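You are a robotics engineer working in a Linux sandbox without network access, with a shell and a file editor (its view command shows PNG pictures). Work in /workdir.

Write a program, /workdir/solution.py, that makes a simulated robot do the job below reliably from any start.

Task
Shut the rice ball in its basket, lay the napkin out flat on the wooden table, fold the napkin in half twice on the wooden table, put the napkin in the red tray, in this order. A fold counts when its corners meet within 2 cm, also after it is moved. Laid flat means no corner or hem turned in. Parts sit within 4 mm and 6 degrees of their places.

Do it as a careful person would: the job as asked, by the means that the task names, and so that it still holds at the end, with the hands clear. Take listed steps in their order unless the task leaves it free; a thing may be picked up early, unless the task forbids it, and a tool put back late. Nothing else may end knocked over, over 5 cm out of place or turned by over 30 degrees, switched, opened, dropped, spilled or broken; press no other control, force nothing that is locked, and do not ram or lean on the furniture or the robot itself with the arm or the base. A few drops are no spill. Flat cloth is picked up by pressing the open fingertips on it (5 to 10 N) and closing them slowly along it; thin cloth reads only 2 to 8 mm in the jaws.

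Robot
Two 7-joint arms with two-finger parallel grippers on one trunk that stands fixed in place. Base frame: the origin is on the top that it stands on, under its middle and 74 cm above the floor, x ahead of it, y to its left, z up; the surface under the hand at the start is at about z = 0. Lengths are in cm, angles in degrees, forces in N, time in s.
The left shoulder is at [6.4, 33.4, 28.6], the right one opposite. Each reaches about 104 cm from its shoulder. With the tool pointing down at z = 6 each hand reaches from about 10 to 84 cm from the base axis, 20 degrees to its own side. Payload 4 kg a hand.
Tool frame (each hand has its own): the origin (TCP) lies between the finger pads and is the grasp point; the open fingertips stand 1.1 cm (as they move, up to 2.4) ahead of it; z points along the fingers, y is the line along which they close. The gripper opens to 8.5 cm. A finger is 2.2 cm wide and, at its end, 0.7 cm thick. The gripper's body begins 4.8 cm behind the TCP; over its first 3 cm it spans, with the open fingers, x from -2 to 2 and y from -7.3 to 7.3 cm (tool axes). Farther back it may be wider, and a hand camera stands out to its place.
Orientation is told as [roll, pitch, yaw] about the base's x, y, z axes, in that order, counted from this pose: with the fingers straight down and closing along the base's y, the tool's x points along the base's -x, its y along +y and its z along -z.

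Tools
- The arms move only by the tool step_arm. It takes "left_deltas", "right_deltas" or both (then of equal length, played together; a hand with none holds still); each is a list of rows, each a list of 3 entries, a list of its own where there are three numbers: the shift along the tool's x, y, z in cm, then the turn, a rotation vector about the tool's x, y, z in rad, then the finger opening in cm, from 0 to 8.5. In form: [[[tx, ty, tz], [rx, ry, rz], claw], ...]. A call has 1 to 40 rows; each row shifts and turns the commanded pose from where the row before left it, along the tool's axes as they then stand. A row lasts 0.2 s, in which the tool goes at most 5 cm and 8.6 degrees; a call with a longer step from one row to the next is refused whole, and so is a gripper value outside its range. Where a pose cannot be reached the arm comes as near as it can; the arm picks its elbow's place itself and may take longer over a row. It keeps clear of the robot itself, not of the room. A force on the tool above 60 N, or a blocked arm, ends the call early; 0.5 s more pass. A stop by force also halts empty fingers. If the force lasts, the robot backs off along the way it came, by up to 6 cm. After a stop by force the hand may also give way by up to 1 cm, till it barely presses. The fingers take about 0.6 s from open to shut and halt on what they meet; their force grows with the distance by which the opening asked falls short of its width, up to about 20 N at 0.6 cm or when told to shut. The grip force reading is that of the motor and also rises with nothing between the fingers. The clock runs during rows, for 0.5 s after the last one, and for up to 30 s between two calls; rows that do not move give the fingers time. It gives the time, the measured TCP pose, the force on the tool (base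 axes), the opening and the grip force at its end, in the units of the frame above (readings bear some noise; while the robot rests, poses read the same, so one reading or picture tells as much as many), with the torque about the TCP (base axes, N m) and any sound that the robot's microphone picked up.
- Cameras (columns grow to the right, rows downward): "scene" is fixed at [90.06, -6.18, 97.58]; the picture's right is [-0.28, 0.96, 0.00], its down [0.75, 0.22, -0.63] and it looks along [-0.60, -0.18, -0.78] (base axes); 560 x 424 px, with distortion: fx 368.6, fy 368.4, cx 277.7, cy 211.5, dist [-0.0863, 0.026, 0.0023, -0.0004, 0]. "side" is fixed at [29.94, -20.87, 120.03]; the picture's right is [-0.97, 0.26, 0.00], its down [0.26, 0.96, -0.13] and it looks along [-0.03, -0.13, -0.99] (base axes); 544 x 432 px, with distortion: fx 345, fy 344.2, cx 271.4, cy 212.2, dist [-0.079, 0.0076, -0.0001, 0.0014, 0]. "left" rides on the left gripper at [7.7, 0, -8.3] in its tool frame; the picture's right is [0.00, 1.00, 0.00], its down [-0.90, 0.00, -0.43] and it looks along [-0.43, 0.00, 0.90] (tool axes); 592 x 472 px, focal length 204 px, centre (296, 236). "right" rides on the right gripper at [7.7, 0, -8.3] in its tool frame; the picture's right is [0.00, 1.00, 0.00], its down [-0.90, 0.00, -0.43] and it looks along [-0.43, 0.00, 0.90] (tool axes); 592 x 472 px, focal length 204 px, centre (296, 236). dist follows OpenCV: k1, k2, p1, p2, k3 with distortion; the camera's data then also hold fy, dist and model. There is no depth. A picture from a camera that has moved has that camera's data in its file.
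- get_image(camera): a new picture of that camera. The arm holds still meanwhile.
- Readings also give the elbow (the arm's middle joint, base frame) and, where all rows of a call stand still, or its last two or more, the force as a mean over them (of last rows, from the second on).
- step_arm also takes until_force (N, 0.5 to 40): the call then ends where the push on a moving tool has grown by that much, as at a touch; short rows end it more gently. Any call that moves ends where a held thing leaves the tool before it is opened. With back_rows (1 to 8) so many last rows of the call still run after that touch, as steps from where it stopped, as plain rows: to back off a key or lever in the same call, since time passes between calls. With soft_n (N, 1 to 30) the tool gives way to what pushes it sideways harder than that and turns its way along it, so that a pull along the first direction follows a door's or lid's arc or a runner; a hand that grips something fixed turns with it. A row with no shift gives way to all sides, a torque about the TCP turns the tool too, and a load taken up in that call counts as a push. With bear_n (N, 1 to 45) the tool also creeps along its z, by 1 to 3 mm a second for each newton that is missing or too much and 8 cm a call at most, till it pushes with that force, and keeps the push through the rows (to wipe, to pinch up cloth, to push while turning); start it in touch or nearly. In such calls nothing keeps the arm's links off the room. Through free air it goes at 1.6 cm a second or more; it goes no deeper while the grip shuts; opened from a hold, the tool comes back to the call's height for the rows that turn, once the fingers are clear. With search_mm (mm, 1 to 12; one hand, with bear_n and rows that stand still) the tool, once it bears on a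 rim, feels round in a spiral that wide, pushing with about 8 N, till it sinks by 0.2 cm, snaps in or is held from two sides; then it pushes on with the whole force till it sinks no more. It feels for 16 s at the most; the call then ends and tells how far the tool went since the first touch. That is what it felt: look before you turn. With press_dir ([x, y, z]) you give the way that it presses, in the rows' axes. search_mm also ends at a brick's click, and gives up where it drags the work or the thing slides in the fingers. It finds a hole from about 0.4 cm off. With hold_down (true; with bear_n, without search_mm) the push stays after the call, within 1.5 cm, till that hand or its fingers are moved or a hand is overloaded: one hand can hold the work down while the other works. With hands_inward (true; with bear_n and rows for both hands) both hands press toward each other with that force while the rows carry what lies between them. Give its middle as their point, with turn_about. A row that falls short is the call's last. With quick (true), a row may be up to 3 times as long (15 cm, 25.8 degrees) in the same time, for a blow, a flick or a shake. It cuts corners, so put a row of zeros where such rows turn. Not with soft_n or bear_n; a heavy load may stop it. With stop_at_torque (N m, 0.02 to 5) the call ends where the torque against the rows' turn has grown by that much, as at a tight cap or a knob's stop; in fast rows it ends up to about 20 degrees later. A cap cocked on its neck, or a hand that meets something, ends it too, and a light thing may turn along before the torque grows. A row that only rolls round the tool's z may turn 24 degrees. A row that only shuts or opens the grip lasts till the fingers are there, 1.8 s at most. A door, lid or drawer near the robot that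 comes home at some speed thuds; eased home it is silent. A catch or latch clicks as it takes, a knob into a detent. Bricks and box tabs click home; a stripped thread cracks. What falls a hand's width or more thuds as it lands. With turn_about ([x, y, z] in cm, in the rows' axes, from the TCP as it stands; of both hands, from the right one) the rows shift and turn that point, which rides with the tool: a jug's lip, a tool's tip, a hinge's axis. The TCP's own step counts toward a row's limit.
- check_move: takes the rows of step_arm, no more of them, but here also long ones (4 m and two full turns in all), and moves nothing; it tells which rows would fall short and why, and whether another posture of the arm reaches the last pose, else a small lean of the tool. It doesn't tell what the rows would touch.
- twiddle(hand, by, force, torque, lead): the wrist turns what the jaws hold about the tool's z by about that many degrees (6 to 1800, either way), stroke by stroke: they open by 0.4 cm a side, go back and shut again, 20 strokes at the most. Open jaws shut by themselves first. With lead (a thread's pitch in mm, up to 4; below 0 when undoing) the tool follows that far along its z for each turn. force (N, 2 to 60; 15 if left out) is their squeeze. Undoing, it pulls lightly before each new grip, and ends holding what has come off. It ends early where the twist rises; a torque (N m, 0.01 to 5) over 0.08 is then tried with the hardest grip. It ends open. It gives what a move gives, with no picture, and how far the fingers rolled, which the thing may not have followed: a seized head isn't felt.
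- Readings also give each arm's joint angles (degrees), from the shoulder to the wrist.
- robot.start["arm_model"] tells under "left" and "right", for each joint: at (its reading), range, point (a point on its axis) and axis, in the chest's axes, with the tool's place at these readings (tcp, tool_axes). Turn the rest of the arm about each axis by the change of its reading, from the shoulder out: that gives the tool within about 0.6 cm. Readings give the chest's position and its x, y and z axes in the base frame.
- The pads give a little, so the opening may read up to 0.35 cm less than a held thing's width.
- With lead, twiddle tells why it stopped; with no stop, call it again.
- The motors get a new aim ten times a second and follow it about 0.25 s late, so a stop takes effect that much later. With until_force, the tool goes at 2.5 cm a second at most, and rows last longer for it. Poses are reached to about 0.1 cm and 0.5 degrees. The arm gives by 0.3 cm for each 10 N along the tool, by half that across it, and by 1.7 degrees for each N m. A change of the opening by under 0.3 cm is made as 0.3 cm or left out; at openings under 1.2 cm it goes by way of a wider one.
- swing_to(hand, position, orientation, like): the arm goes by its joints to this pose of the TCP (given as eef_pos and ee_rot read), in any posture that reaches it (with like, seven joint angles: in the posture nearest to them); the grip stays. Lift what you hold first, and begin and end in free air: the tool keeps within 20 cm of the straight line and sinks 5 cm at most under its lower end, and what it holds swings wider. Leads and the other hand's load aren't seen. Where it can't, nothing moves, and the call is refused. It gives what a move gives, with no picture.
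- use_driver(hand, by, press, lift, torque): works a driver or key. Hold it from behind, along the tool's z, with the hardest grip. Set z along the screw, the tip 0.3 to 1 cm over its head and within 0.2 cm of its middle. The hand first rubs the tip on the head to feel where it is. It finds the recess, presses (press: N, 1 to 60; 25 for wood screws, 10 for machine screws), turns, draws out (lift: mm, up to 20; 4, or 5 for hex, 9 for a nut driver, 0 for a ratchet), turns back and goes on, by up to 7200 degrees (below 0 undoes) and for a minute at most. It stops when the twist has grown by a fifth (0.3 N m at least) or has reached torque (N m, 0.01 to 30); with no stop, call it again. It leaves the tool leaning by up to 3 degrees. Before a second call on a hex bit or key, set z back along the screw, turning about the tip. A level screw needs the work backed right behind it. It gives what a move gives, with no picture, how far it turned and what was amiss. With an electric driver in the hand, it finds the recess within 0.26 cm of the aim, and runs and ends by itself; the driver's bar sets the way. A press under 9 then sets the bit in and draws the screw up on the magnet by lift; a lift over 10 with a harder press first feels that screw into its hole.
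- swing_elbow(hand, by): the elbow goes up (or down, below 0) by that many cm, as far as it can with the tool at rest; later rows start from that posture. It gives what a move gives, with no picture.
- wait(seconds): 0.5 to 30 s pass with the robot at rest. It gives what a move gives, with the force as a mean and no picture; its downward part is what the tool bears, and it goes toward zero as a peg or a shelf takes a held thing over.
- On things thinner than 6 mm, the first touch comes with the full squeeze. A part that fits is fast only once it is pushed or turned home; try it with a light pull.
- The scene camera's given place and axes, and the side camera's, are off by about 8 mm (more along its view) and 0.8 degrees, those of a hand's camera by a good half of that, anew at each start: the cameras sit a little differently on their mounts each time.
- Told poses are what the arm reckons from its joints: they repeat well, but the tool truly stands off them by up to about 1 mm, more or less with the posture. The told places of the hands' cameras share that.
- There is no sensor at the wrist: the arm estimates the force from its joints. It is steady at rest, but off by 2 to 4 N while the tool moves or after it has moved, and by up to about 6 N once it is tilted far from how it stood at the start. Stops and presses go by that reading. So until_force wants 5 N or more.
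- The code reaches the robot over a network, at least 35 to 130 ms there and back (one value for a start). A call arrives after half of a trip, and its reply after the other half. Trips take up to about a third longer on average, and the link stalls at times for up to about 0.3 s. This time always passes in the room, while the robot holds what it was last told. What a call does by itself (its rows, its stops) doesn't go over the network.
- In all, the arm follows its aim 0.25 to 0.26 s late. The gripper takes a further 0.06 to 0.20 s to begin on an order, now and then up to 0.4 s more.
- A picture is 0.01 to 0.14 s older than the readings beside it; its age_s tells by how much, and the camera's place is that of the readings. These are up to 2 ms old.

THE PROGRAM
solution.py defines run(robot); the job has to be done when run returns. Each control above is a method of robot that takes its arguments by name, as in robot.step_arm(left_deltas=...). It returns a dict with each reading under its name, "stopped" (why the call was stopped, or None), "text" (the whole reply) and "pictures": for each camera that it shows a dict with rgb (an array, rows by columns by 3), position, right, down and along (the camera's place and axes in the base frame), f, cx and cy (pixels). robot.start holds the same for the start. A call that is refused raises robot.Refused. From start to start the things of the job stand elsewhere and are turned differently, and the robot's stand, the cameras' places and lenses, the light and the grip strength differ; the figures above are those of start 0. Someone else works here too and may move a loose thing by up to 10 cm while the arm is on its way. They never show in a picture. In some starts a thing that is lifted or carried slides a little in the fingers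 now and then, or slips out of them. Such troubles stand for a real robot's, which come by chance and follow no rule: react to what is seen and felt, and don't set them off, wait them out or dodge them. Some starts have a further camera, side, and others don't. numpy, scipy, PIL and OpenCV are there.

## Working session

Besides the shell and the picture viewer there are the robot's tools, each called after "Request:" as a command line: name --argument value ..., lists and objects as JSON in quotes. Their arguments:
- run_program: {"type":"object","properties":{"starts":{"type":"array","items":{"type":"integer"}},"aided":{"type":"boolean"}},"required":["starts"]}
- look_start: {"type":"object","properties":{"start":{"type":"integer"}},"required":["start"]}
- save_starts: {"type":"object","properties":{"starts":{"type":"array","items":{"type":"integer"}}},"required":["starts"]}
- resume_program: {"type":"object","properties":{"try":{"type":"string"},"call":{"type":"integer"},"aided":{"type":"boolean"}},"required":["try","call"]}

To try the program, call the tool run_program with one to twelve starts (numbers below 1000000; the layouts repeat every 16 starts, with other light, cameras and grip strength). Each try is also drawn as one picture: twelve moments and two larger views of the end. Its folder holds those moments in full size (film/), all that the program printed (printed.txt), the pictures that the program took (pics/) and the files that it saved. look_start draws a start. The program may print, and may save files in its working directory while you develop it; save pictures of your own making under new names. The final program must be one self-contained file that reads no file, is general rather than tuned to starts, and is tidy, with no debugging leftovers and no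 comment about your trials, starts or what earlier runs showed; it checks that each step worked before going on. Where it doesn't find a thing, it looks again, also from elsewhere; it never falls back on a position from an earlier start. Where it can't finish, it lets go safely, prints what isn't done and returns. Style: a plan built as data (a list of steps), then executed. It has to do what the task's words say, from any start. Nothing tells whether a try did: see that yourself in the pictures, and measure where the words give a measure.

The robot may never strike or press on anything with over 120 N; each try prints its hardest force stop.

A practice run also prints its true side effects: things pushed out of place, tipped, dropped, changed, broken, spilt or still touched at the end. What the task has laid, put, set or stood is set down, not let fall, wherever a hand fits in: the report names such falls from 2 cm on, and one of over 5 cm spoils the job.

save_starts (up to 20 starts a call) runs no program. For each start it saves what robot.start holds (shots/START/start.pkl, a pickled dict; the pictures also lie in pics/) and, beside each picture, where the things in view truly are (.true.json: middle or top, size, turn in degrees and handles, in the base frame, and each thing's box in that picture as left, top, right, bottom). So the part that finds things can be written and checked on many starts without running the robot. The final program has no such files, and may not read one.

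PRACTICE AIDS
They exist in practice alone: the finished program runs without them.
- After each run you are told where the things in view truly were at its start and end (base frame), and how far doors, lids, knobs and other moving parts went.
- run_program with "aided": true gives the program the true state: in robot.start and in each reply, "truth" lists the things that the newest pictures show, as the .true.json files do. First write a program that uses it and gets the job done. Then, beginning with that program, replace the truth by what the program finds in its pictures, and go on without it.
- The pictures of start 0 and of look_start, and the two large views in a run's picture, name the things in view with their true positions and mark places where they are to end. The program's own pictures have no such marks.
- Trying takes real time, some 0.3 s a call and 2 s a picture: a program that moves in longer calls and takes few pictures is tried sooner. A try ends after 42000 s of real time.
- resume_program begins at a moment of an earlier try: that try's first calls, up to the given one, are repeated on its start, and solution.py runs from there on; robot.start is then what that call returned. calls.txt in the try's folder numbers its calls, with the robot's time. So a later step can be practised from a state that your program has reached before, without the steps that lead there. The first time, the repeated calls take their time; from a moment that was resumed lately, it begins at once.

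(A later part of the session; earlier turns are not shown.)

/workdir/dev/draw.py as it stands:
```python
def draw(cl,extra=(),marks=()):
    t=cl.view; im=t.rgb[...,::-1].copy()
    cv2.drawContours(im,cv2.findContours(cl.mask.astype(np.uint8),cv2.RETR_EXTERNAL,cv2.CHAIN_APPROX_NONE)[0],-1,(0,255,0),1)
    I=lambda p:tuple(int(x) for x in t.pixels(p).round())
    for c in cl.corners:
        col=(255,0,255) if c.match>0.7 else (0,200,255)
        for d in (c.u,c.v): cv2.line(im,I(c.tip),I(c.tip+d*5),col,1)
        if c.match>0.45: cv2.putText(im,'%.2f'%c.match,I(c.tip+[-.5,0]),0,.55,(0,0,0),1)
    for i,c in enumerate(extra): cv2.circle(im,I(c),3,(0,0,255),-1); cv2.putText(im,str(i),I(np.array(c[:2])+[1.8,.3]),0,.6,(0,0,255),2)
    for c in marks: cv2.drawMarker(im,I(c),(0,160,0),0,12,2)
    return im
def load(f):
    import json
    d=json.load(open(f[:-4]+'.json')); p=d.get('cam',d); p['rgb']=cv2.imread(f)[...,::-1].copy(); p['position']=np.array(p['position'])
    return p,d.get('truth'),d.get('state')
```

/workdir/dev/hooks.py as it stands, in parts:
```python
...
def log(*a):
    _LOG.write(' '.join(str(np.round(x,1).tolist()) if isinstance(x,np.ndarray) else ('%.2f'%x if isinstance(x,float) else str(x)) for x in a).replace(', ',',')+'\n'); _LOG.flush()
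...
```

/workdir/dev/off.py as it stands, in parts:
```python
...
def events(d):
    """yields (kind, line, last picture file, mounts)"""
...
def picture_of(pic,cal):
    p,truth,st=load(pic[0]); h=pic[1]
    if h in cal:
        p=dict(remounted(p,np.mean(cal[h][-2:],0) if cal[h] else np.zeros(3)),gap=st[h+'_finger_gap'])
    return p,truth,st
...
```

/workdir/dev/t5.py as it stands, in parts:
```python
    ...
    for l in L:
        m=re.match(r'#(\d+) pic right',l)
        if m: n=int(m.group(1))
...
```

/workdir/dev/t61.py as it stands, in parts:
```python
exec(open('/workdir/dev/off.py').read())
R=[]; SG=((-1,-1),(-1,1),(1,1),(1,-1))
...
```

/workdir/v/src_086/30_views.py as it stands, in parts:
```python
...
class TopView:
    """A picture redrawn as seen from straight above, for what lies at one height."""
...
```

```bash
cd /workdir; cat src/90_plan.py src/30_views.py; cat dev/hooks.py dev/full.py dev/bv.sh dev/build.sh dev/off.py
```

```text
# ---------------------------------------------------------------- the plan

# A step's act tells whether it was seen to work. If not, the plan goes back to the step named
# as back, or tries the same one again, unless the step has failed as often as it may.
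Step = namedtuple("Step", "name act tries back", defaults=[None])

CLEAR_TRAY = "see that the tray is empty"
LAY_OUT = "lay the napkin out flat"
TO_EDGE = "slide the napkin's end over the table's edge"
CHECK_FOLDS = "check both folds"
PLAN = [
    Step("find the table's edges and the tray", look_about, 2),
    Step("put the rice ball in the basket", put_ball_in_basket, 6),
    Step("put the lid on the basket", shut_basket, 6),
    Step(CLEAR_TRAY, clear_tray, 6),
    Step("slide the tray aside", make_room, 2),
    Step(LAY_OUT, lay_out, 40),
    Step("see that the corner that will be on top lies flat", choose_top_corner, 8, LAY_OUT),
    Step("fold the napkin in half", fold_once, 6, LAY_OUT),
    Step(TO_EDGE, slide_to_edge, 4, LAY_OUT),
    Step("fold the napkin in half again", fold_again, 5, TO_EDGE),
    Step(CHECK_FOLDS, check_folds, 7, CLEAR_TRAY),
    Step("turn the napkin's open side to the front", turn_square, 4, CLEAR_TRAY),
    Step("slide that side over the table's edge", square_to_edge, 4, CLEAR_TRAY),
    Step("bring the tray", bring_tray, 2),
    Step("put the napkin in the tray", put_in_tray, 5, CLEAR_TRAY),
    Step("slide the tray back", return_tray, 2),
]


def withdraw(job):
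    """Sets down whatever is held, returns the tray and takes both hands clear."""
    rig = job.rig
    if rig.gap("right") > max(1.5, rig.asked["right"] + 0.05):
        set_down(rig, "right")
    drop_cloth(rig)
    return_tray(job)


def run(robot):
    robot = Spy(robot); log('LAYOUT', layout() if 'rice basket' in TRUTH else None)  #DEV
    job, names = Job(robot), [step.name for step in PLAN]
    left, index = [step.tries for step in PLAN], 0
    try:
        while index < len(PLAN):
            step = PLAN[index]
            worked = step.act(job)
            log('STEP', step.act.__name__, worked, 't=%.0f' % job.rig.state['time_s'], 'call', robot.n); worked = verdict(job, step, worked)  #DEV
            left[index] -= not worked
            if not left[index]:
                raise Failed("no try is left")
            index = index + 1 if worked else names.index(step.back or step.name)
        print("Done.")
    except (Failed, robot.Refused) as trouble:
        print("Not done (%s): %s." % (trouble, "; ".join(names[index:])))
        log('FAILED', trouble)  #DEV
        try:
            withdraw(job)
        except (Failed, robot.Refused) as trouble:
            print("The tray is not back in its place (%s)." % trouble)
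    job.rig.travel_all({hand: job.rest_pose(hand) for hand in HANDS})
    log('END', 't=%.0f' % job.rig.state['time_s'], 'real', _time.time() - robot.t0)  #DEV


# ---------------------------------------------------------------- pictures

def camera_axes(picture):
    return np.array([picture["right"], picture["down"], picture["along"]], float)


def project(picture, points):
    """Pixels of points in the base frame."""
    q = (np.asarray(points, float) - picture["position"]) @ camera_axes(picture).T
    depth = np.maximum(q[..., 2], 1e-3)
    x, y = q[..., 0] / depth, q[..., 1] / depth
    if "dist" in picture:
        k1, k2, p1, p2, k3 = picture["dist"]
        r2 = np.minimum(x * x + y * y, 2.0)
        k = 1 + r2 * (k1 + r2 * (k2 + r2 * k3))
        x, y = (x * k + 2 * p1 * x * y + p2 * (r2 + 2 * x * x),
                y * k + p1 * (r2 + 2 * y * y) + 2 * p2 * x * y)
    return np.stack([picture["f"] * x + picture["cx"],
                     picture.get("fy", picture["f"]) * y + picture["cy"]], -1)


def remounted(picture, shift):
    """The picture with its camera shifted in the camera's own axes."""
    return dict(picture, position=picture["position"] + shift @ camera_axes(picture))


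def mount_error(picture, at, gap):
    """How far a hand camera truly stands off its told place, in its own axes.

    It is read from the dark shapes of the wide open fingertips in front of bare wood.
    """
    left, top = int(picture["cx"]) - 120, int(picture["cy"]) + 10
    light = cv2.resize(picture["rgb"][top:top + 70, left:left + 240].mean(-1), None, fx=4, fy=4,
                       interpolation=cv2.INTER_CUBIC)
    parts = cv2.connectedComponents((light < 0.7 * np.median(light[:, 320:640])).astype(np.uint8))[1]
    columns, rows = [], []
    for foot, inner in ((parts[-1, :300], np.max), (parts[-1, -300:], np.min)):
        if not foot.any():
            return None
        down, across = np.nonzero(parts == np.bincount(foot[foot > 0]).argmax())
        columns.append((inner(across) / 4 + left - picture["cx"]) / picture["f"])
        rows.append((down.min() / 4 + top - picture["cy"]) / picture["f"])
    if not 0.55 < columns[1] - columns[0] < 0.85 or abs(rows[1] - rows[0]) > 0.015:
        return None
    far, near = (at.p + FINGERTIP_EDGES @ at.axes.T - picture["position"]) @ camera_axes(picture).T
    ahead = far[2] - gap / (columns[1] - columns[0])
    return np.array([far[0] - np.mean(columns) * (far[2] - ahead), near[1] - np.mean(rows) * (near[2] - ahead), ahead])


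def behind_gripper(picture, pixels):
    """Whether the hand's own fingers or body cover these pixels of its camera."""
    out = abs(pixels[..., 0] - picture["cx"]) / picture["f"] - picture["gap"] / 24.6
    down = (pixels[..., 1] - picture["cy"]) / picture["f"] - 0.05 - 0.007 * picture["gap"]
    return (down > 0.35) | ((down > 0.0) & (out > -0.05 - 0.2 * down) & (out < 0.18 + 1.5 * down))


def sample(image, pixels):
    pixels = np.asarray(pixels, np.float32)
    flat = pixels.reshape(-1, pixels.shape[-2], 2) if pixels.ndim > 2 else pixels.reshape(1, -1, 2)
    values = cv2.remap(image, flat[..., 0], flat[..., 1], cv2.INTER_LINEAR, borderMode=cv2.BORDER_REPLICATE)
    return values.reshape(pixels.shape[:-1] + image.shape[2:])


class TopView:
    """A picture redrawn as seen from straight above, for what lies at one height."""

    def __init__(self, picture, centre, half, z=0.1, step=0.1):
        self.picture, self.step = picture, step
        self.origin = np.asarray(centre, float)[:2] - half
        rows, columns = np.mgrid[0:int(2 * half / step), 0:int(2 * half / step)]
        self.grid = self.origin + np.stack([rows, columns], -1) * step
        pixels = project(picture, np.dstack([self.grid, np.full(rows.shape, z)])).astype(np.float32)
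        height, width = picture["rgb"].shape[:2]
        self.seen = ((pixels > 0) & (pixels < [width - 1, height - 1])).all(-1) & ~behind_gripper(picture, pixels)
        self.rgb = cv2.remap(picture["rgb"], pixels[..., 0], pixels[..., 1], cv2.INTER_CUBIC,
                             borderMode=cv2.BORDER_REPLICATE)
        smooth = cv2.GaussianBlur(self.rgb.astype(np.float32), (0, 0), 1.0) + 6.0
        self.light = smooth.mean(-1)
        self.warmth = np.log(smooth[..., 0] / smooth[..., 2])
        self.redness = np.log(smooth[..., 0] / smooth[..., 1])

    def place(self, pixels):
        return self.origin + np.asarray(pixels, float)[..., ::-1] * self.step

    def pixels(self, places):
        return ((np.asarray(places, float)[..., :2] - self.origin) / self.step)[..., ::-1]

    def at(self, image, places):
        return sample(image.astype(np.float32), self.pixels(places))

    def morph(self, mask, operation, radius):
        disc = cv2.getStructuringElement(cv2.MORPH_ELLIPSE, (2 * max(1, round(radius / self.step)) + 1,) * 2)
        return cv2.morphologyEx(mask.astype(np.uint8), operation, disc) > 0

    def distance_from(self, mask):
        return cv2.distanceTransform((~mask).astype(np.uint8), cv2.DIST_L2, 5) * self.step

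    def band(self, inner, outer):
        """A kernel that averages over a ring, and the angle of each of its cells."""
        reach = int(outer / self.step) + 1
        x, y = np.mgrid[-reach:reach + 1, -reach:reach + 1] * self.step
        weight = np.clip(np.minimum(np.hypot(x, y) - inner, outer - np.hypot(x, y)) / self.step + 0.5, 0, 1)
        return weight / weight.sum(), np.arctan2(y, x)

    def mean(self, image, inner, outer):
        return cv2.filter2D(image.astype(np.float32), -1, self.band(inner, outer)[0])

    def roundness(self, inner, outer):
        """From -1 to 1, how well the edges in a ring around each place run along that ring."""
        slopes = np.array([np.gradient(layer, self.step) for layer in (np.log(self.light), self.warmth)])
        xx, yy, xy = ((slopes[:, i] * slopes[:, k]).sum(0) for i, k in ((0, 0), (1, 1), (0, 1)))
        weight, angle = self.band(inner, outer)
        power = (xx + yy + 0.05) / np.maximum(self.seen, 1e-6)
        return (cv2.filter2D((xx - yy) / power, -1, weight * np.cos(2 * angle))
                + cv2.filter2D(2 * xy / power, -1, weight * np.sin(2 * angle)))

    def peak(self, score, least):
        """The middle of the highest hill of the score, if it is that high."""
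        if score.max() < least:
            return None
        top = self.grid.reshape(-1, 2)[score.argmax()]
        weight = np.maximum(score - 0.8 * score.max(), 0) * (np.linalg.norm(self.grid - top, axis=-1) < 0.8)
        return (self.grid * weight[..., None]).sum((0, 1)) / weight.sum()

    def outline(self, mask):
        """The border of the mask's largest part, anticlockwise, a point every millimetre."""
        contours = cv2.findContours(mask.astype(np.uint8), cv2.RETR_EXTERNAL, cv2.CHAIN_APPROX_NONE)[0]
        points = self.place(max(contours, key=cv2.contourArea)[:, 0])
        if cross(points, np.roll(points, -1, 0)).sum() < 0:
            points = points[::-1]
        points = gaussian_filter1d(points, 1.5, axis=0, mode="wrap")
        points = np.vstack([points, points[:1]])
        run = np.r_[0.0, np.cumsum(np.linalg.norm(np.diff(points, axis=0), axis=1))]
        marks = np.arange(0.0, run[-1], 0.1)
        return np.c_[np.interp(marks, run, points[:, 0]), np.interp(marks, run, points[:, 1])]


def filled_part(mask, weights):
    """The connected part of the mask that holds most of the weights, holes filled."""
    count, labels = cv2.connectedComponents(mask.astype(np.uint8))
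    part = np.zeros(mask.shape, np.uint8)
    if count > 1:
        best = 1 + np.argmax(np.bincount(labels.ravel(), weights.ravel(), count)[1:])
        contours = cv2.findContours((labels == best).astype(np.uint8), cv2.RETR_EXTERNAL, cv2.CHAIN_APPROX_NONE)[0]
        cv2.drawContours(part, contours, -1, 1, -1)
    return part > 0


def fit_line(points):
    """A point on the line through the points, and its direction from first to last."""
    middle = points.mean(0)
    way = np.linalg.svd(points - middle, full_matrices=False)[2][0]
    return middle, way if way @ (points[-1] - points[0]) > 0 else -way


# ---- dev overlay
import time as _time, json as _json, builtins as _b
_LOG=open('log.txt','a')
def log(*a):
    _LOG.write(' '.join(str(np.round(x,1).tolist()) if isinstance(x,np.ndarray) else ('%.2f'%x if isinstance(x,float) else str(x)) for x in a).replace(', ',',')+'\n'); _LOG.flush()
TRUTH={}
class Spy:
    def __init__(s,r):
        s.r=r; s.Refused=r.Refused; s.start=s.last=r.start; s.n=0; s.t0=_time.time(); s.keep(r.start)
    def keep(s,o):
        for x in o.get('truth') or []: TRUTH[x['name']]=x
    def __getattr__(s,name):
        f=getattr(s.r,name)
        def call(**kw):
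            s.n+=1
            try: o=f(**kw)
            except s.Refused as e:
                log('#%d'%s.n,name,'REFUSED',str(e)[:200]); raise
            s.keep(o)
            if name=='get_image':
                p=o['pictures'][kw['camera']]
                cv2.imwrite('p%03d_%s.png'%(s.n,kw['camera']),p['rgb'][...,::-1])
                _json.dump({'cam':{k:(v.tolist() if isinstance(v,np.ndarray) else v) for k,v in p.items() if k!='rgb'},'truth':TRUTH,'state':{k:v for k,v in getattr(s,'last',s.start).items() if k.startswith(('left_','right_'))}},open('p%03d_%s.json'%(s.n,kw['camera']),'w'))
                log('#%d'%s.n,'pic',kw['camera'])
            elif name!='check_move':
                s.last=o
                hs=[h for h in HANDS if h+'_deltas' in kw or kw.get('hand')==h]
                extra=[l for l in o['text'].split('\n') if not l.startswith(('left_','right_','chest','time_s','left joints','right joints'))]
                log('#%d t=%.1f %s'%(s.n,o['time_s'],name[:5]),*['%s %s %s g%.2f/%.0f F%s el%s j7=%.0f'%(h[0].upper(),np.round(o[h+'_eef_pos'],1).tolist(),np.round(o[h+'_ee_rot']).astype(int).tolist(),o[h+'_finger_gap'],o[h+'_grasp_force'],np.round(o[h+'_force']).astype(int).tolist(),np.round(o[h+'_elbow']).astype(int).tolist(),o[h+'_joint angles'][6]) for h in hs],'!! '+' / '.join(extra)[:260] if extra else '')
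            return o
        return call
def nap(tag=''):
    n=TRUTH.get('napkin')
    if n: log('   NAP',tag,n['own_corners'],n['lies_open'],'top',n['top_z'])
def own(): return np.array(TRUTH['napkin']['own_corners'],float) if 'napkin' in TRUTH else np.zeros((4,3))
LAY=[[42.8, -52.2], [45.5, -45.8], [43.6, -55.7], [45.6, -49.8], [45.1, -48.1], [50.1, -52.0], [46.8, -57.5], [46.9, -50.3], [43.1, -49.0], [47.6, -50.3], [46.6, -53.7], [43.1, -51.7], [50.1, -47.3], [44.1, -49.5], [44.6, -47.0], [50.4, -50.7]]
def layout():
    return int(np.argmin(np.linalg.norm(np.array(LAY)-TRUTH['rice basket']['centre'][:2],axis=1)))
def mismatch(tag):
    if 'napkin' in TRUTH:
        oc=own(); log('   MISS',tag,sorted(round(dist(oc[i],oc[j]),1) for i in range(4) for j in range(i)),'top',TRUTH['napkin']['top_z'],'open',TRUTH['napkin']['lies_open'])
SHOWN=[0]
def show(cl):
    SHOWN[0]+=1; nap('v%02d'%SHOWN[0])
    if cl is not None: cv2.imwrite('v%02d.png'%SHOWN[0],draw(cl,own() if 'napkin' in TRUTH else np.zeros((0,3))))
def resumed(robot):
    robot=Spy(robot); job=Job(robot); T=TRUTH; job.rig.picture('scene'); tb=T['wooden table']['top']
    job.table=Table(tb[0]+39.85,tb[1]+69.5); job.tray=job.tray_home=Tray(np.array(T['red tray']['centre'][:2]),wrap(T['red tray']['yaw'],90))
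    job.rig.mounts={h:np.array(m) for h,m in MOUNTS[layout()].items()}; job.places['napkin']=C()
    return job
def stack(tag):
    if 'napkin' not in TRUTH: return
    c=own(); m=np.median(c[:,:2],0)
    log('   ST',tag,'%.1f/%.1f'%(max(dist(a,b) for a in c for b in c),max(dist(a[:2],b[:2]) for a in c for b in c)),' '.join('(%.1f %.1f|%.1f)'%(*(p[:2]-m),p[2]) for p in c),'o%.2f t%.1f'%(TRUTH['napkin']['lies_open'],TRUTH['napkin']['top_z']))
def truth_of(name): return np.array(TRUTH.get({'rice ball':'sticky rice ball','lid':'woven lid','basket':'rice basket'}[name],{}).get('centre',[0,0])[:2])
def C(): return np.array(TRUTH['napkin']['centre'][:2])
def rel(rig,tag):
    if 'napkin' not in TRUTH: return
    c=own(); out=[]
    for h in HANDS:
        at=rig.pose(h)
        for i in range(4):
            if dist(c[i],at.tips)<7: out.append('%s c%d %s'%(h[0],i,np.round((c[i]-at.tips)@at.axes,1).tolist()))
    log('   MARK rel',tag,*out)
def corner_truth(p):
    c=own(); return np.array([np.r_[x[:2]-p,x[2]] for x in c if dist(x[:2],p)<6])
def flat_note(job,within):
    cloth=job.cloth; log('   FLAT? area %.3f' % (cloth.area / NAPKIN ** 2), 'marks', len(Weave(cloth).marks), 'spread', Weave(cloth).spread_out(within), TRUTH.get('napkin', {}).get('lies_open'), 'off', cloth.middle - job.work_place)
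def blind(job):
    c=own(); return max(dist(a,b) for a in c for b in c)<V['blind']
def verdict(job,step,worked):
    if job.rig.state['time_s']>V.get('tmax',900) and step.act in (lay_out,clear_tray): raise Failed('dev: enough time')
    return worked
#!/bin/bash
# bv.sh experiment "dict args"
cd /workdir; echo "V=dict($2)" > dev/var.py; dev/build.sh dev/var.py $1
#!/bin/bash
# build.sh [experiment files]: src parts + dev hooks + experiment
cd /workdir; cat src/*.py dev/hooks.py dev/draw.py dev/mnt.py "$@" > solution.py; python3 -m py_compile solution.py && python3 -m pyflakes solution.py 2>/dev/null | head
"""offline helpers: exec the built solution; iterate logged views"""
import re,glob,json,os,sys
os.chdir('/workdir')
import subprocess
_src=''.join(open(f).read() for f in sorted(glob.glob('src/*.py')))
_src='\n'.join(l for l in _src.split('\n') if not l.rstrip().endswith('#DEV'))
exec(_src); exec(open('dev/draw.py').read())
def events(d):
    """yields (kind, line, last picture file, mounts)"""
    cal={'left':[],'right':[]}; pic=None
    for l in open(d+'/log.txt'):
        m=re.match(r'   CAL (\w+) (\[.*\])',l)
        if m: cal[m[1]].append(np.array(eval(m[2]))/10)
        m=re.match(r'#(\d+) pic (\w+)',l)
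        if m: pic=(d+'/p%03d_%s.png'%(int(m[1]),m[2]),m[2])
        yield l,pic,cal
def picture_of(pic,cal):
    p,truth,st=load(pic[0]); h=pic[1]
    if h in cal:
        p=dict(remounted(p,np.mean(cal[h][-2:],0) if cal[h] else np.zeros(3)),gap=st[h+'_finger_gap'])
    return p,truth,st
def cloth_of(p,truth,half=26.,z=.1,centre=None,tray=True,least=60.):
    tb=truth['wooden table']['top']; table=Table(tb[0]+39.85,tb[1]+69.5)
    view=TopView(p,truth['napkin']['centre'][:2] if centre is None else centre,half,z); al=table.holds(view.grid,-.1)
    for b in ((6.4,33.4),(6.4,-33.4)): al&=np.linalg.norm(view.grid-b,axis=-1)>7
    tr=Tray(np.array(truth['red tray']['centre'][:2]),truth['red tray']['yaw']).covers(view.grid,.7)
    return Cloth.find(view,al&~tr if tray else al,least,tr)
```

```bash
cd /workdir; cat src/60_job.py src/50_cloth_hands.py
```

```text
# ---------------------------------------------------------------- looking about

class Job:
    """The robot, and what it has found out about the things on the table."""

    def __init__(self, robot):
        self.rig = Rig(robot)
        self.table = self.tray = self.tray_home = self.cloth = self.lengths = self.phase = None
        self.places = {}
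        self.layings = 0

    def picture_over(self, hand, xy, height, yaw=None, lean=5.0):
        self.rig.travel(hand, self.rig.look_pose(hand, xy, height, yaw, lean))
        return self.rig.picture(hand)

    def rest_pose(self, hand):
        """A place at the hand's own side, out of the other's way and view."""
        xy = (37.0, 27.0 if hand == "left" else -36.0)
        return pose(xy, 24.0, self.rig.free_yaw(hand, xy))

    def rest(self, hand):
        if dist(self.rig.pose(hand).p, self.rest_pose(hand).p) > 2.0:
            self.rig.travel(hand, self.rest_pose(hand))

    def lookouts(self):
        """Two rounds of spots from above which the right hand's camera sees all of the table; the nearest first."""
        corner = np.array([self.table.front, self.table.right])
        rounds = (((-13.0, 14.0), (-38.0, 18.0), (-20.0, 48.0), (-20.0, 82.0)),
                  ((-8.0, 30.0), (-25.0, 8.0), (-30.0, 34.0), (-12.0, 64.0)))
        return [spot for spots in rounds for spot in sorted(corner + spots, key=lambda at: dist(at, self.rig.pose("right").p[:2]))]

    def cloth_in(self, picture, centre, half, z=0.1, beside_tray=True, least=60.0):
        view = TopView(picture, centre, half, z)
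        allowed = self.table.holds(view.grid, -0.1)
        for arm in self.rig.arms.values():
            allowed &= np.linalg.norm(view.grid - arm.base, axis=-1) > 7.0
        tray = self.tray.covers(view.grid, 0.7)
        cloth = Cloth.find(view, allowed & ~tray if beside_tray else allowed, least, tray)
        show(cloth)  #DEV
        return cloth

    def view_cloth(self, centre, height, half, z=0.1, hand="right", yaw=None, **options):
        """Looks down on the napkin with one hand's camera, the other hand being out of the way."""
        rig = self.rig
        above = rig.look_pose(hand, centre, height, rig.free_yaw(hand, centre, 90) if yaw is None else yaw)
        rig.travel_all({OTHER[hand]: self.rest_pose(OTHER[hand]), hand: above})
        self.cloth = self.cloth_in(rig.picture(hand), centre, half, z, **options)
        if self.cloth:
            self.places["napkin"] = self.cloth.middle
        return self.cloth

    def cloth_below(self, hand, z=0.1):
        """The part of the napkin around the place that the hand hovers over."""
        return self.cloth_in(self.rig.picture(hand), self.rig.pose(hand).tips, 11.0, z, least=12.0)

    def has_room(self, spot):
        """Whether the open jaws can be pressed on the table there."""
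        return bool(self.table.holds(spot, -0.3) and spot[1] > self.table.right + 9.0 and not self.tray.covers(spot, 4.0)
                    and all(dist(spot, arm.base) > 13.0 for arm in self.rig.arms.values())
                    and dist(spot, self.places.get("basket", (np.inf, 0.0))) > 12.0)

    @property
    def tray_place(self):
        """Where the tray stands while the napkin is worked on: in front of the left arm."""
        return np.array([self.table.front - 19.0, min(27.5, self.table.left - TRAY / 2 - 2.0)])

    @property
    def work_place(self):
        """The middle of the clear part of the table, where the napkin is laid out."""
        return np.array([self.table.front - 20.5, self.tray_place[1] - 34.5])


def calibrate(rig, hand):
    """Finds how the hand's camera sits on its mount, from two pictures that agree."""
    found, spot = [], rig.arms[hand].base + (26.0, -8.0)
    for shift, z in ((0.0, 13.0), (3.0, 15.0), (0.0, 18.0), (6.0, 17.0), (3.0, 22.0)):
        rig.travel(hand, pose(spot + (shift, 0.0), z, 90.0), gap=8.5)
        error = mount_error(rig.picture(hand), rig.pose(hand), rig.gap(hand))
        log('   CAL', hand, None if error is None else np.round(error * 10))  #DEV
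        if error is not None:
            agreeing = [e for e in found if dist(e, error) < 0.15]
            if agreeing:
                rig.mounts[hand] += (agreeing[0] + error) / 2
                return
            found.append(error)
    if found:
        rig.mounts[hand] += np.median(found, axis=0)


def look_about(job):
    """Calibrates both hand cameras and finds the table's edges and the tray."""
    for hand in HANDS:
        calibrate(job.rig, hand)
    for spot, height in (((40.0, 18.0), 46.0), ((44.0, 20.0), 38.0), ((40.0, 8.0), 50.0), ((46.0, 14.0), 42.0)):
        picture = job.picture_over("left", spot, height, 180.0)
        job.table = job.table or find_table(picture)
        job.tray = job.table and find_tray(picture, job.table, spot, 40.0)
        log('   TABLE', job.table and np.array(job.table) - TRUTH.get('wooden table', {}).get('top', [0, 0])[:2] - [39.85, 69.5])  #DEV
        if job.tray:
            return True
    return False


# ---------------------------------------------------------------- the tray

def look_at_tray(job):
    last = job.tray.middle
    for shift, height in (((2.0, -6.0), 38.0), ((4.0, -10.0), 46.0), ((4.0, -20.0), 46.0), ((10.0, -2.0), 46.0)):
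        spot = np.maximum(np.minimum(last + shift, (50.0, job.table.left - 20.0)), (36.0, -12.0))
        tray = find_tray(job.picture_over("left", spot, height, 180.0), job.table, last, 32.0)
        log('   TRAY', tray and tray.middle, tray and tray.turn, TRUTH.get('red tray', {}).get('centre'), TRUTH.get('red tray', {}).get('yaw'))  #DEV
        if tray:
            job.tray = tray
            return tray
    raise Failed("the tray is not to be seen")


def slide_tray(job, goal, within):
    """Takes the tray by its rim and slides it along the table, till it is seen to stand at the goal."""
    rig = job.rig
    if rig.pose("right").p[1] > -34.0:
        job.rest("right")
    for attempt in range(5):
        tray = look_at_tray(job)
        turn = wrap(goal.turn - tray.turn, 90.0)
        if dist(tray.middle, goal.middle) < within and abs(turn) < 4.0:
            return True
        if attempt < 4 and rig.travel("left", tray.rim_pose(6.5), gap=3.2, over=10.0):
            if rig.go("left", tray.rim_pose(3.4), speed=2.5, until_force=12.0):
                rig.fingers(["left"], [0.0, 0.0])
                if rig.gap("left") > 0.15:
                    job.tray_home = job.tray_home or tray
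                    halfway = (min(tray.middle[0], goal.middle[0]), (tray.middle[1] + goal.middle[1]) / 2)
                    way = Tray(np.array(halfway), tray.turn + turn / 2), Tray(goal.middle, tray.turn + turn)
                    rig.go("left", *[at.rim_pose(3.4) for at in way], speed=3.0)
                    job.tray = goal
                rig.fingers(["left"], [2.5])
            rig.rise(["left"])
    return False


def make_room(job):
    return slide_tray(job, Tray(job.tray_place, 0.0), 1.5)


def return_tray(job):
    return job.tray_home is None or slide_tray(job, job.tray_home, 1.5)


# ---------------------------------------------------------------- handling cloth

EMPTY, CRAMMED = 0.08, 1.6      # the jaws read less with no cloth in them, and more only with something else

# The opening at the start of a pinch, how hard the fingertips bear on the cloth, and the steps in which they close.
Pinch = namedtuple("Pinch", "opening press step")
DEEP = Pinch(5.0, 9.0, 0.6)
FINE = Pinch(3.2, 13.0, 0.33)
CORNER = Pinch(6.0, 6.0, 0.5)


def holding(rig, hands):
    return all(EMPTY < rig.gap(h) < CRAMMED for h in hands)


def hover(rig, grips, opening, height=2.5):
    return rig.travel_all({h: g.shifted(z=height) for h, g in grips.items()}, gap=opening)


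def touch_down(rig, grips, opening):
    """Brings the fingertips just above the cloth; gives what each hand's force reads there."""
    shorter = 1.3 * (opening / 8.5) ** 3
    rig.sweep({h: [g.shifted(z=0.4 - shorter)] for h, g in grips.items()}, 2.5, gap=opening)
    return {h: float(np.clip(rig.force(h)[2], -2.0, 5.0)) for h in grips}


def pinch(rig, grips, kind, drifts=None):
    """From above: presses the open fingertips down and closes them, while each hand moves by its drift.

    The jaws shut fully only when they are off the table, so it ends with a slight lift.
    """
    bias = touch_down(rig, grips, kind.opening)
    force = kind.press + float(np.mean(list(bias.values())))
    gaps = [*np.arange(kind.opening - kind.step, 1.19, -kind.step), 0.0]
    rig.fingers(grips, [kind.opening] * 5, bear_n=force)
    rig.fingers(grips, gaps, drifts, bear_n=force)
    rig.fingers(grips, [0.0], bear_n=force)
    rig.sweep({h: [rig.pose(h).shifted(z=0.5)] for h in grips}, 0.6)
    log('   PINCH', [rig.gap(h) for h in grips], 'bias', list(bias.values())); nap('pinched')  #DEV
    return holding(rig, grips)


def draw_along(rig, ways, opening):
    """Presses the fingertips lightly on the cloth at the first pose of each way, and draws it through the others."""
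    force = 4.0 + float(np.mean(list(touch_down(rig, {h: way[0] for h, way in ways.items()}, opening).values())))
    rig.fingers(ways, [opening] * 6, bear_n=force)
    offsets = {h: rig.pose(h).p - way[0].p for h, way in ways.items()}
    rig.play(rig.rows({h: [at._replace(p=at.p + offsets[h]) for at in way[1:]] for h, way in ways.items()}, 1.0), bear_n=force)
    rig.rise(ways, 6.0)
    nap('stroked')  #DEV


def stroke(rig, spots, shift):
    """Draws the cloth along the table with both hands, which part a little on the way."""
    apart, ways = 0.4 * unit(spots["left"] - spots["right"]), {}
    for hand, spot in spots.items():
        yaw = rig.pick_yaw(hand, spot, 0.0)
        lean = max((rig.reachable(hand, at, 0.0, yaw).lean for at in (spot, spot + shift)), key=np.linalg.norm)
        ways[hand] = [tip_pose(at, 0.0, yaw, lean) for at in (spot, spot + shift + SIDE[hand] * apart)]
    hover(rig, {h: way[0] for h, way in ways.items()}, 2.0)
    draw_along(rig, ways, 2.0)


def let_go(rig, hands):
    rig.fingers(hands, [2.0, 3.5, 5.0])
    rig.rise(hands)


def drop_cloth(rig):
    """Lowers whatever cloth is in the jaws to the table, lets go of it and leaves both hands in free air."""
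    hands = [h for h in HANDS if rig.asked[h] < 1.0]
    high = {h: [rig.reachable(h, rig.pose(h).tips, 1.5, rig.pose(h).yaw, level=False)] for h in hands
            if holding(rig, [h]) and rig.pose(h).tips[2] > 2.5}
    if high:
        rig.sweep(high, 2.5, until_force=8.0)
    if hands:
        let_go(rig, hands)


class Pair:
    """Both hands, with the cloth hanging from the line between them.

    The line's heading runs from the left hand to the right one. A hand keeps its angle
    to that line, unless it is given the angle that it is to take.
    """

    def __init__(self, rig, **angles):
        self.rig = rig
        self.measure()
        self.yaws = {h: rig.pose(h).yaw - self.line for h in HANDS}
        for hand, angle in angles.items():
            self.yaws[hand] += wrap(angle - self.yaws[hand], 180.0)

    def measure(self):
        a, b = (self.rig.pose(h).tips for h in HANDS)
        self.middle, self.height = (a + b)[:2] / 2, (a + b)[2] / 2
        self.line, self.width = wrap(heading(b - a) + 90.0) - 90.0, dist(a, b)

    def poses(self, middle, height, line=None, width=None):
        line, width = self.line if line is None else line, width or self.width
        return {h: self.rig.reachable(h, middle - side * toward(line) * width / 2, height, line + self.yaws[h], level=False)
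                for h, side in zip(HANDS, (1, -1))}

    def sweep(self, stations, speed, **options):
        arrived = self.rig.sweep({h: [poses[h] for poses in stations] for h in HANDS}, speed, **options)
        self.measure()
        return arrived

    def hang(self, middle, height, line, width):
        """Lifts the cloth and carries it to where it is to be laid from."""
        stations = [{h: self.rig.pose(h).shifted(z=0.12 * height) for h in HANDS}]
        for moved, risen, widened in ((0.3, 0.6, 0.5), (0.7, 0.95, 1.0), (1.0, 1.0, 1.0)):
            stations.append(self.poses(self.middle + (middle - self.middle) * moved, height * risen,
                                       self.line + (line - self.line) * moved,
                                       self.width + (width - self.width) * widened))
        arrived = self.sweep(stations, 3.5)
        for hand in HANDS:
            self.rig.raise_elbow(hand)
        nap('hung')  #DEV
        return arrived

    def tighten(self, most):
        """Draws the hands apart till the cloth is taut between them."""
        self.sweep([self.poses(self.middle, self.height, width=most)], 0.4, until_force=6.0)
        log('   TIGHT to', self.width, 'most', most, str(self.rig.state['stopped'])[:30], [self.rig.gap(h) for h in HANDS])  #DEV
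        if self.rig.state["stopped"]:
            self.width -= 1.0

    def follow(self, way, path, speed=3.0):
        """Moves to the line's left (way 1) or right, along a path of distances and heights."""
        ahead = left_of(toward(self.line)) * way
        arrived = self.sweep([self.poses(self.middle + ahead * gone, height) for gone, height in path], speed)
        nap('laid')  #DEV
        return arrived

    def lay(self, way, run, end=0.3, speed=3.0):
        """Brushes the hanging hem over the table and lays the rest down after it."""
        top = self.height
        return self.follow(way, ((5.0, top - 2.8), ((run + 3.5) / 2, (top + end) / 2 - 0.3), (run - 1.5, end + 2.2), (run, end)), speed)
```

```bash
cd /workdir; cat dev/e_st.py dev/t54.py; ls runs/087_start227 | head -50; nproc
```

```text
def run(robot):
    robot=Spy(robot); job=Job(robot); calibrate(job.rig,'right'); job.rig.picture('scene')
    for c in own():
        if c[0]<12: continue
        out=unit(np.sign(c[:2]-C()))
        pictures=[job.picture_over("right", c[:2] + o * out, 18.0, 225.0) for o in (-4.5, 1.5)]
        log('   MARK rise', c, float(highest_edge(pictures, c[:2], 1.2)))
import sys,re,glob
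ab=dict(lay_out='L',choose_top_corner='C',fold_once='F1',slide_to_edge='S',fold_again='F2',check_folds='K',turn_square='T',square_to_edge='E',put_in_tray='P')
for run in sys.argv[1:]:
  for f in sorted(glob.glob('runs/%s*/log.txt'%run)):
    o=[]
    for l in open(f):
        w=l.split()
        if w[0]=='STEP' and w[1] in ab: o.append(ab[w[1]]+('+' if w[2]=='True' else '-'))
        elif w[0]=='ST' and w[1] in('free','shoved','tray'): o.append(w[1][0]+w[2].split('/')[0])
        elif w[:2]==['MARK','ironed']: o.append('i')
        elif w[:2]==['MARK','brushed']: o.append('b')
        elif w[:3]==['MARK','corner','(1,-1)']: o.append('c')
    print(f[14:17],' '.join(o))
calls.txt
film
film.png
log.txt
p002_right.json
p002_right.png
p004_right.json
p004_right.png
p005_scene.json
p005_scene.png
p008_right.json
p008_right.png
p010_right.json
p010_right.png
p012_right.json
p012_right.png
p014_right.json
p014_right.png
p016_right.json
p016_right.png
p018_right.json
p018_right.png
pics
printed.txt
solution.py
2
```

```bash
cd /workdir; cat src/20_rig.py | sed -n 1,263p
```

```text
# ---------------------------------------------------------------- the arms

class Arm:
    """Kinematics of one arm, from the model that the robot reports."""

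    def __init__(self, start, hand):
        model = start["arm_model"][hand]
        origin, frame = np.array(start["chest position"]), np.array(start["chest axes"])
        self.zero = np.array(model["at"], float)
        self.points = origin + np.array(model["point"]) @ frame
        self.axes = np.array([unit(a) for a in np.array(model["axis"]) @ frame])
        self.tcp = origin + np.array(model["tcp"]) @ frame
        self.tool = (np.array(model["tool_axes"]) @ frame).T
        self.base = self.points[0, :2]
        self.shoulder = np.r_[self.base, self.points[1, 2]]

    def forward(self, joints):
        turn, shift = np.eye(3), np.zeros(3)
        steps = Rotation.from_rotvec(self.axes * (joints - self.zero)[:, None], degrees=True)
        for step, point in zip(steps.as_matrix(), self.points):
            shift = shift + turn @ (point - step @ point)
            turn = turn @ step
        return turn @ self.tcp + shift, turn @ self.tool

    def bearing(self, p):
        return heading(np.asarray(p)[:2] - self.base)

    def elbow(self, at):
        """The wrist's and the elbow's place for a pose, with the elbow straight above the line to the wrist."""
        wrist = at.p - at.axes[:, 2] * WRIST_TO_TCP
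        out = wrist - self.shoulder
        far, upper, fore = np.linalg.norm(out), dist(*self.points[[1, 3]]), dist(*self.points[[3, 5]])
        rise = np.arcsin(out[2] / far) + np.arccos(np.clip((upper ** 2 + far ** 2 - fore ** 2) / (2 * upper * far), -1, 1))
        return wrist, self.shoulder + upper * np.r_[unit(out[:2]) * np.cos(rise), np.sin(rise)]

    def stop(self, at):
        """The heading at which the last joint would stand at its stop."""
        wrist, elbow = self.elbow(at)
        out = unit(wrist[:2] - self.base)
        forearm = np.r_[out * max((wrist - elbow)[:2] @ out, 10.0), wrist[2] - elbow[2]]
        return heading(out) + wrap(heading(at.tilt.inv().apply(forearm)) - heading(out))

    def unwind(self, at):
        """The same pose, its heading counted within the range of the last joint."""
        stop = self.stop(at)
        return at._replace(yaw=stop + (at.yaw - stop) % 360.0)

    def wrist_room(self, at):
        """Degrees left before the last joint's stop; the heading is taken as it is counted."""
        return 175.0 - abs(at.yaw - self.stop(at) - 180.0)

    def cramped(self, at):
        """Whether the wrist is too near the shoulder, or the elbow swings out toward the walls behind and on the left."""
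        wrist, elbow = self.elbow(at)
        reach = (elbow - self.shoulder)[:2] @ unit(wrist[:2] - self.base)
        return dist(wrist, self.shoulder) < 25.5 or reach < -9.0 or elbow[1] > abs(self.base[1]) + 1.5

    def posture(self, at, near, swivel):
        """Joint angles for a pose, near the given ones, with the third joint at that swivel."""
        goal = at.axes

        def miss(free):
            p, axes = self.forward(np.insert(free, 2, swivel))
            return np.r_[p - at.p, 20.0 * Rotation.from_matrix(axes @ goal.T).as_rotvec()]

        return np.insert(least_squares(miss, np.delete(near, 2), max_nfev=30).x, 2, swivel)

    def upright_posture(self, at):
        """Joint angles for a pose with the elbow straight above the line to the hand."""
        at, sense = self.unwind(at), self.axes[0, 2]
        near = [sense * self.bearing(at.p), 25.0, 0.0, 95.0, 0.0, 60.0, sense * (at.yaw - self.stop(at) - 180.0)]
        return self.posture(at, near, 0.0)


class Rig:
    """Moves the hands through poses in the base frame and keeps the last readings."""

    def __init__(self, robot):
        self.robot = robot
        self.state = robot.start
        self.arms = {h: Arm(robot.start, h) for h in HANDS}
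        self.asked = {h: min(8.5, self.gap(h)) if self.gap(h) > 1.0 else 0.0 for h in HANDS}
        self.mounts = {h: np.zeros(3) for h in HANDS}

    def gap(self, hand):
        return self.state[hand + "_finger_gap"]

    def force(self, hand):
        return np.array(self.state.get(hand + "_mean force", self.state[hand + "_force"]))

    def pose(self, hand):
        at = Pose.of(self.state[hand + "_eef_pos"], Rotation.from_euler("xyz", self.state[hand + "_ee_rot"], degrees=True))
        arm = self.arms[hand]
        counted = arm.stop(at) + 180.0 + arm.axes[0, 2] * self.state[hand + "_joint angles"][6]
        return at._replace(yaw=counted + wrap(at.yaw - counted))

    def picture(self, camera):
        picture = self.robot.get_image(camera=camera)["pictures"][camera]
        if camera not in HANDS: return picture  #DEV
        return dict(remounted(picture, self.mounts[camera]), gap=self.gap(camera))

    def wait(self, seconds):
        self.state = self.robot.wait(seconds=seconds)

    def play(self, rows, **options):
        """Runs rows for one or both hands; tells whether they ran without a stop."""
        count = len(next(iter(rows.values())))
        for i in range(0, count, 40):
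            part = {h + "_deltas": r[i:i + 40] for h, r in rows.items()}
            self.state = self.robot.step_arm(**part, **options)
            if self.state["stopped"]:
                return False
        return True

    def fingers(self, hands, gaps, drifts=None, **options):
        """Steps the fingers through the given openings; a hand with a drift moves that far in step with them."""
        rows = {}
        for hand in hands:
            shares = np.diff([self.asked[hand], *gaps]) / (gaps[-1] - self.asked[hand] or 1.0)
            shift = np.r_[(drifts or {}).get(hand, np.zeros(2)), 0.0][:3] @ self.pose(hand).axes
            rows[hand] = [[(share * shift).tolist(), [0.0] * 3, float(gap)] for share, gap in zip(shares, gaps)]
            self.asked[hand] = float(gaps[-1])
        return self.play(rows, **options)

    def rows(self, ways, speed):
        """Rows along waypoints, in step for all hands given and eased at both ends."""
        knots = {h: np.array([np.r_[w.p, w.yaw, w.lean] for w in [self.pose(h), *map(self.arms[h].unwind, way)]])
                 for h, way in ways.items()}
        legs = 1e-3
        for k in knots.values():
            d = np.diff(k, axis=0)
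            shift = np.linalg.norm(d[:, :3], axis=1) / speed
            coupling = np.sqrt(1.0 + np.radians(np.linalg.norm(k[:, 4:], axis=1).max()) / 2)
            turn = np.linalg.norm(d[:, 3:], axis=1) * coupling / 8.3
            legs = np.maximum(legs, np.maximum(shift, turn))
        marks = np.r_[0.0, np.cumsum(legs)]
        count = 1
        while True:
            pace = np.minimum(np.minimum(np.arange(count), np.arange(count)[::-1]) + 1, 3) / 3.0
            if pace.sum() >= marks[-1]:
                break
            count += 1
        along = np.r_[0.0, np.cumsum(pace)] / pace.sum() * marks[-1]
        rows = {}
        for hand, k in knots.items():
            line = np.array([np.interp(along, marks, column) for column in k.T]).T
            poses = [Pose(v[:3], v[3], v[4:]) for v in line]
            rows[hand] = [[(a.axes.T @ (b.p - a.p)).tolist(),
                           Rotation.from_matrix(a.axes.T @ b.axes).as_rotvec().tolist(),
                           self.asked[hand]] for a, b in zip(poses, poses[1:])]
        return rows

    def arrived(self, hand, goal):
        now = self.pose(hand)
        return dist(now.p, goal.p) < 1.0 and np.trace(now.axes.T @ goal.axes) > 2.99

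    def sweep(self, ways, speed=4.0, gap=None, **options):
        """Moves through waypoints (speed in cm a row); tells whether the hands arrived."""
        if gap is not None:
            self.asked.update({h: float(gap) for h in ways})
        self.play(self.rows(ways, speed), **options)
        return all(self.arrived(h, way[-1]) for h, way in ways.items())

    def go(self, hand, *way, **options):
        return self.sweep({hand: way}, **options)

    def elbow_sag(self, hand):
        """How far the elbow stands off the upright plane through shoulder and wrist."""
        arm, now = self.arms[hand], self.pose(hand)
        out = unit((now.p - now.axes[:, 2] * WRIST_TO_TCP)[:2] - arm.base)
        return abs(cross(out, np.array(self.state[hand + "_elbow"][:2]) - arm.base))

    def raise_elbow(self, hand):
        if self.elbow_sag(hand) > 7.0:
            self.state = self.robot.swing_elbow(hand=hand, by=20.0)

    def swing(self, hand, at, joints):
        """Takes the arm by its joints to a pose in that posture; tells whether it could."""
        turn = at.turn.as_euler("xyz", degrees=True)
        try:
            self.state = self.robot.swing_to(hand=hand, position=at.p.tolist(), orientation=turn.tolist(), like=joints.tolist())
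        except self.robot.Refused:
            return False
        return True

    def tuck_elbow(self, hand):
        """Swivels the elbow inward, ahead of a move that lets it drift outward."""
        at = self.pose(hand)
        self.swing(hand, at, self.arms[hand].posture(at, self.state[hand + "_joint angles"], 20.0))

    def plain_way(self, hand, goal):
        """Whether the hand can go straight to the pose with no risk of the elbow drifting aside."""
        arm, now = self.arms[hand], self.pose(hand)
        swing = wrap(arm.bearing(goal.p) - arm.bearing(now.p))
        return abs(swing) < 60.0 and abs(goal.yaw - now.yaw - swing) < 100.0 and self.elbow_sag(hand) < 8.0

    def travel(self, hand, goal, gap=None, over=14.0):
        """Takes an empty hand to a pose through free air, with its elbow upright."""
        arm, now = self.arms[hand], self.pose(hand)
        goal = arm.unwind(goal)
        top = goal.at_height(max(goal.p[2], over))
        way = [now.at_height(over)] if now.p[2] < over - 1.0 else []
        if not self.plain_way(hand, goal):
            if way:
                self.go(hand, *way)
            way = []
            if not self.swing(hand, top, arm.upright_posture(top)):
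                self.raise_elbow(hand)
        return self.go(hand, *way, top, goal, speed=4.8, gap=gap)

    def travel_all(self, goals, gap=None, over=10.0):
        """Takes empty hands to their poses: together where the way is plain, else one after the other."""
        goals = {h: self.arms[h].unwind(g) for h, g in goals.items()}
        if len(goals) > 1 and all(self.plain_way(h, g) for h, g in goals.items()):
            ways = {h: [at.at_height(max(over, at.p[2])) for at in (self.pose(h), g)] + [g] for h, g in goals.items()}
            if self.sweep(ways, 4.8, gap=gap):
                return True
        order = sorted(goals, key=lambda h: -min(dist(self.pose(other).p[:2], goals[h].p[:2]) for other in HANDS if other != h))
        late = [h for h in order if not self.travel(h, goals[h], gap=gap, over=over)]
        return all([self.travel(h, goals[h], gap=gap, over=over) for h in late])

    def rise(self, hands, by=9.0):
        self.sweep({h: [self.pose(h).shifted(z=by)] for h in hands})

    def pick_yaw(self, hand, xy, yaw, turn=0.0, later=()):
        """The heading or its opposite, whichever leaves the wrist room, also after a turn at the later places."""
        arm, now = self.arms[hand], self.pose(hand).yaw

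        def worth(choice):
            first = arm.unwind(pose(xy, 5.0, choice))
            rooms = [arm.wrist_room(at) for at in [first] + [pose(place, 5.0, first.yaw + turn) for place in later]]
            return min(*rooms, 45.0) - 0.05 * abs(first.yaw - now), first.yaw

        return max(worth(yaw), worth(yaw + 180.0))[1]

    def reachable(self, hand, xy, height, yaw, level=True):
        """A fingertip pose that leans, if need be, to keep the wrist off the arm's own column.

        With level, it leans only so that both open fingertips stay equally high; else the fingers point backward.
        """
        arm = self.arms[hand]
        way = toward(yaw) * np.sign((arm.base - np.asarray(xy)[:2]) @ toward(yaw)) if level else toward(180.0)
        for lean in range(0, 31, 2):
            at = tip_pose(xy, height, yaw, way * lean)
            if not arm.cramped(at):
                break
        return at

    def free_yaw(self, hand, xy, multiple=1):
        """The heading nearest to the present one that leaves the wrist room over xy."""
        arm, now = self.arms[hand], self.pose(hand).yaw
        free = [yaw for yaw in range(-180, 541, multiple) if arm.wrist_room(pose(xy, 5.0, yaw)) > 35.0]
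        return min(free, key=lambda yaw: abs(yaw - now))

    def look_pose(self, hand, xy, height, yaw=None, lean=3.0):
        """The pose that has the hand's camera at that height over xy, or as little beyond it as the arm needs."""
        arm, yaw = self.arms[hand], self.free_yaw(hand, xy) if yaw is None else yaw
        at = pose(xy, height, yaw, -lean * toward(yaw))
        at = at._replace(p=at.p - at.axes @ CAMERA_ON_TOOL)
        further = [at.shifted(step * unit(xy - arm.base + (5.0, 0.0))) for step in range(25)]
        return next((at for at in further if not arm.cramped(at)), further[0])
```

```bash
cd /workdir; cat > dev/t63.py <<'EOF'
exec(open('/workdir/dev/off.py').read())
def hmap(pictures,spot,radius,win=7):
    heights, misses = np.arange(-0.4, 3.7, 0.1), []
    for z in heights:
        views = [TopView(picture, spot, radius, z, 0.07) for picture in pictures]
        first, second = (np.dstack([np.log(view.light), view.warmth]) for view in views)
        change = first - second
        m=cv2.blur(np.linalg.norm(change - np.median(change, axis=(0, 1)), axis=-1), (win, win))
        misses.append(m)
    misses=np.array(misses)
    return heights,misses
rows=[]
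for d in sys.argv[1:]:
    pics=[]
    for l,pic,cal in events('runs/'+d):
        if ' pic right' in l: pics.append(picture_of(pic,cal)[0])
        if l.startswith('   MARK rise'):
            c=np.array(eval(l.split()[2])); ps=pics[-2:]
            hs,ms=hmap(ps,c[:2],5.)
            clear=ms.max(0)>3*ms.min(0)+.04
            h=hs[ms.argmin(0)]
            im=cv2.applyColorMap(np.clip((h+.4)/4*255,0,255).astype(np.uint8),cv2.COLORMAP_JET)*clear[...,None]
            a,b=[TopView(p,c[:2],5.,0.,.07).rgb[...,::-1] for p in ps]
            t=cv2.resize(np.hstack([a,b,im]),None,fx=1.5,fy=1.5); cv2.putText(t,'%.1f'%c[2],(3,15),0,.5,(0,0,255),2)
            rows.append(t)
while len(rows)%2: rows.append(rows[0]*0)
cv2.imwrite('v/m.png',np.vstack([np.hstack(rows[i:i+2]) for i in range(0,len(rows),2)]))
EOF
python3 dev/t63.py 087_start227 087_start233
```

```text
(no output)
```

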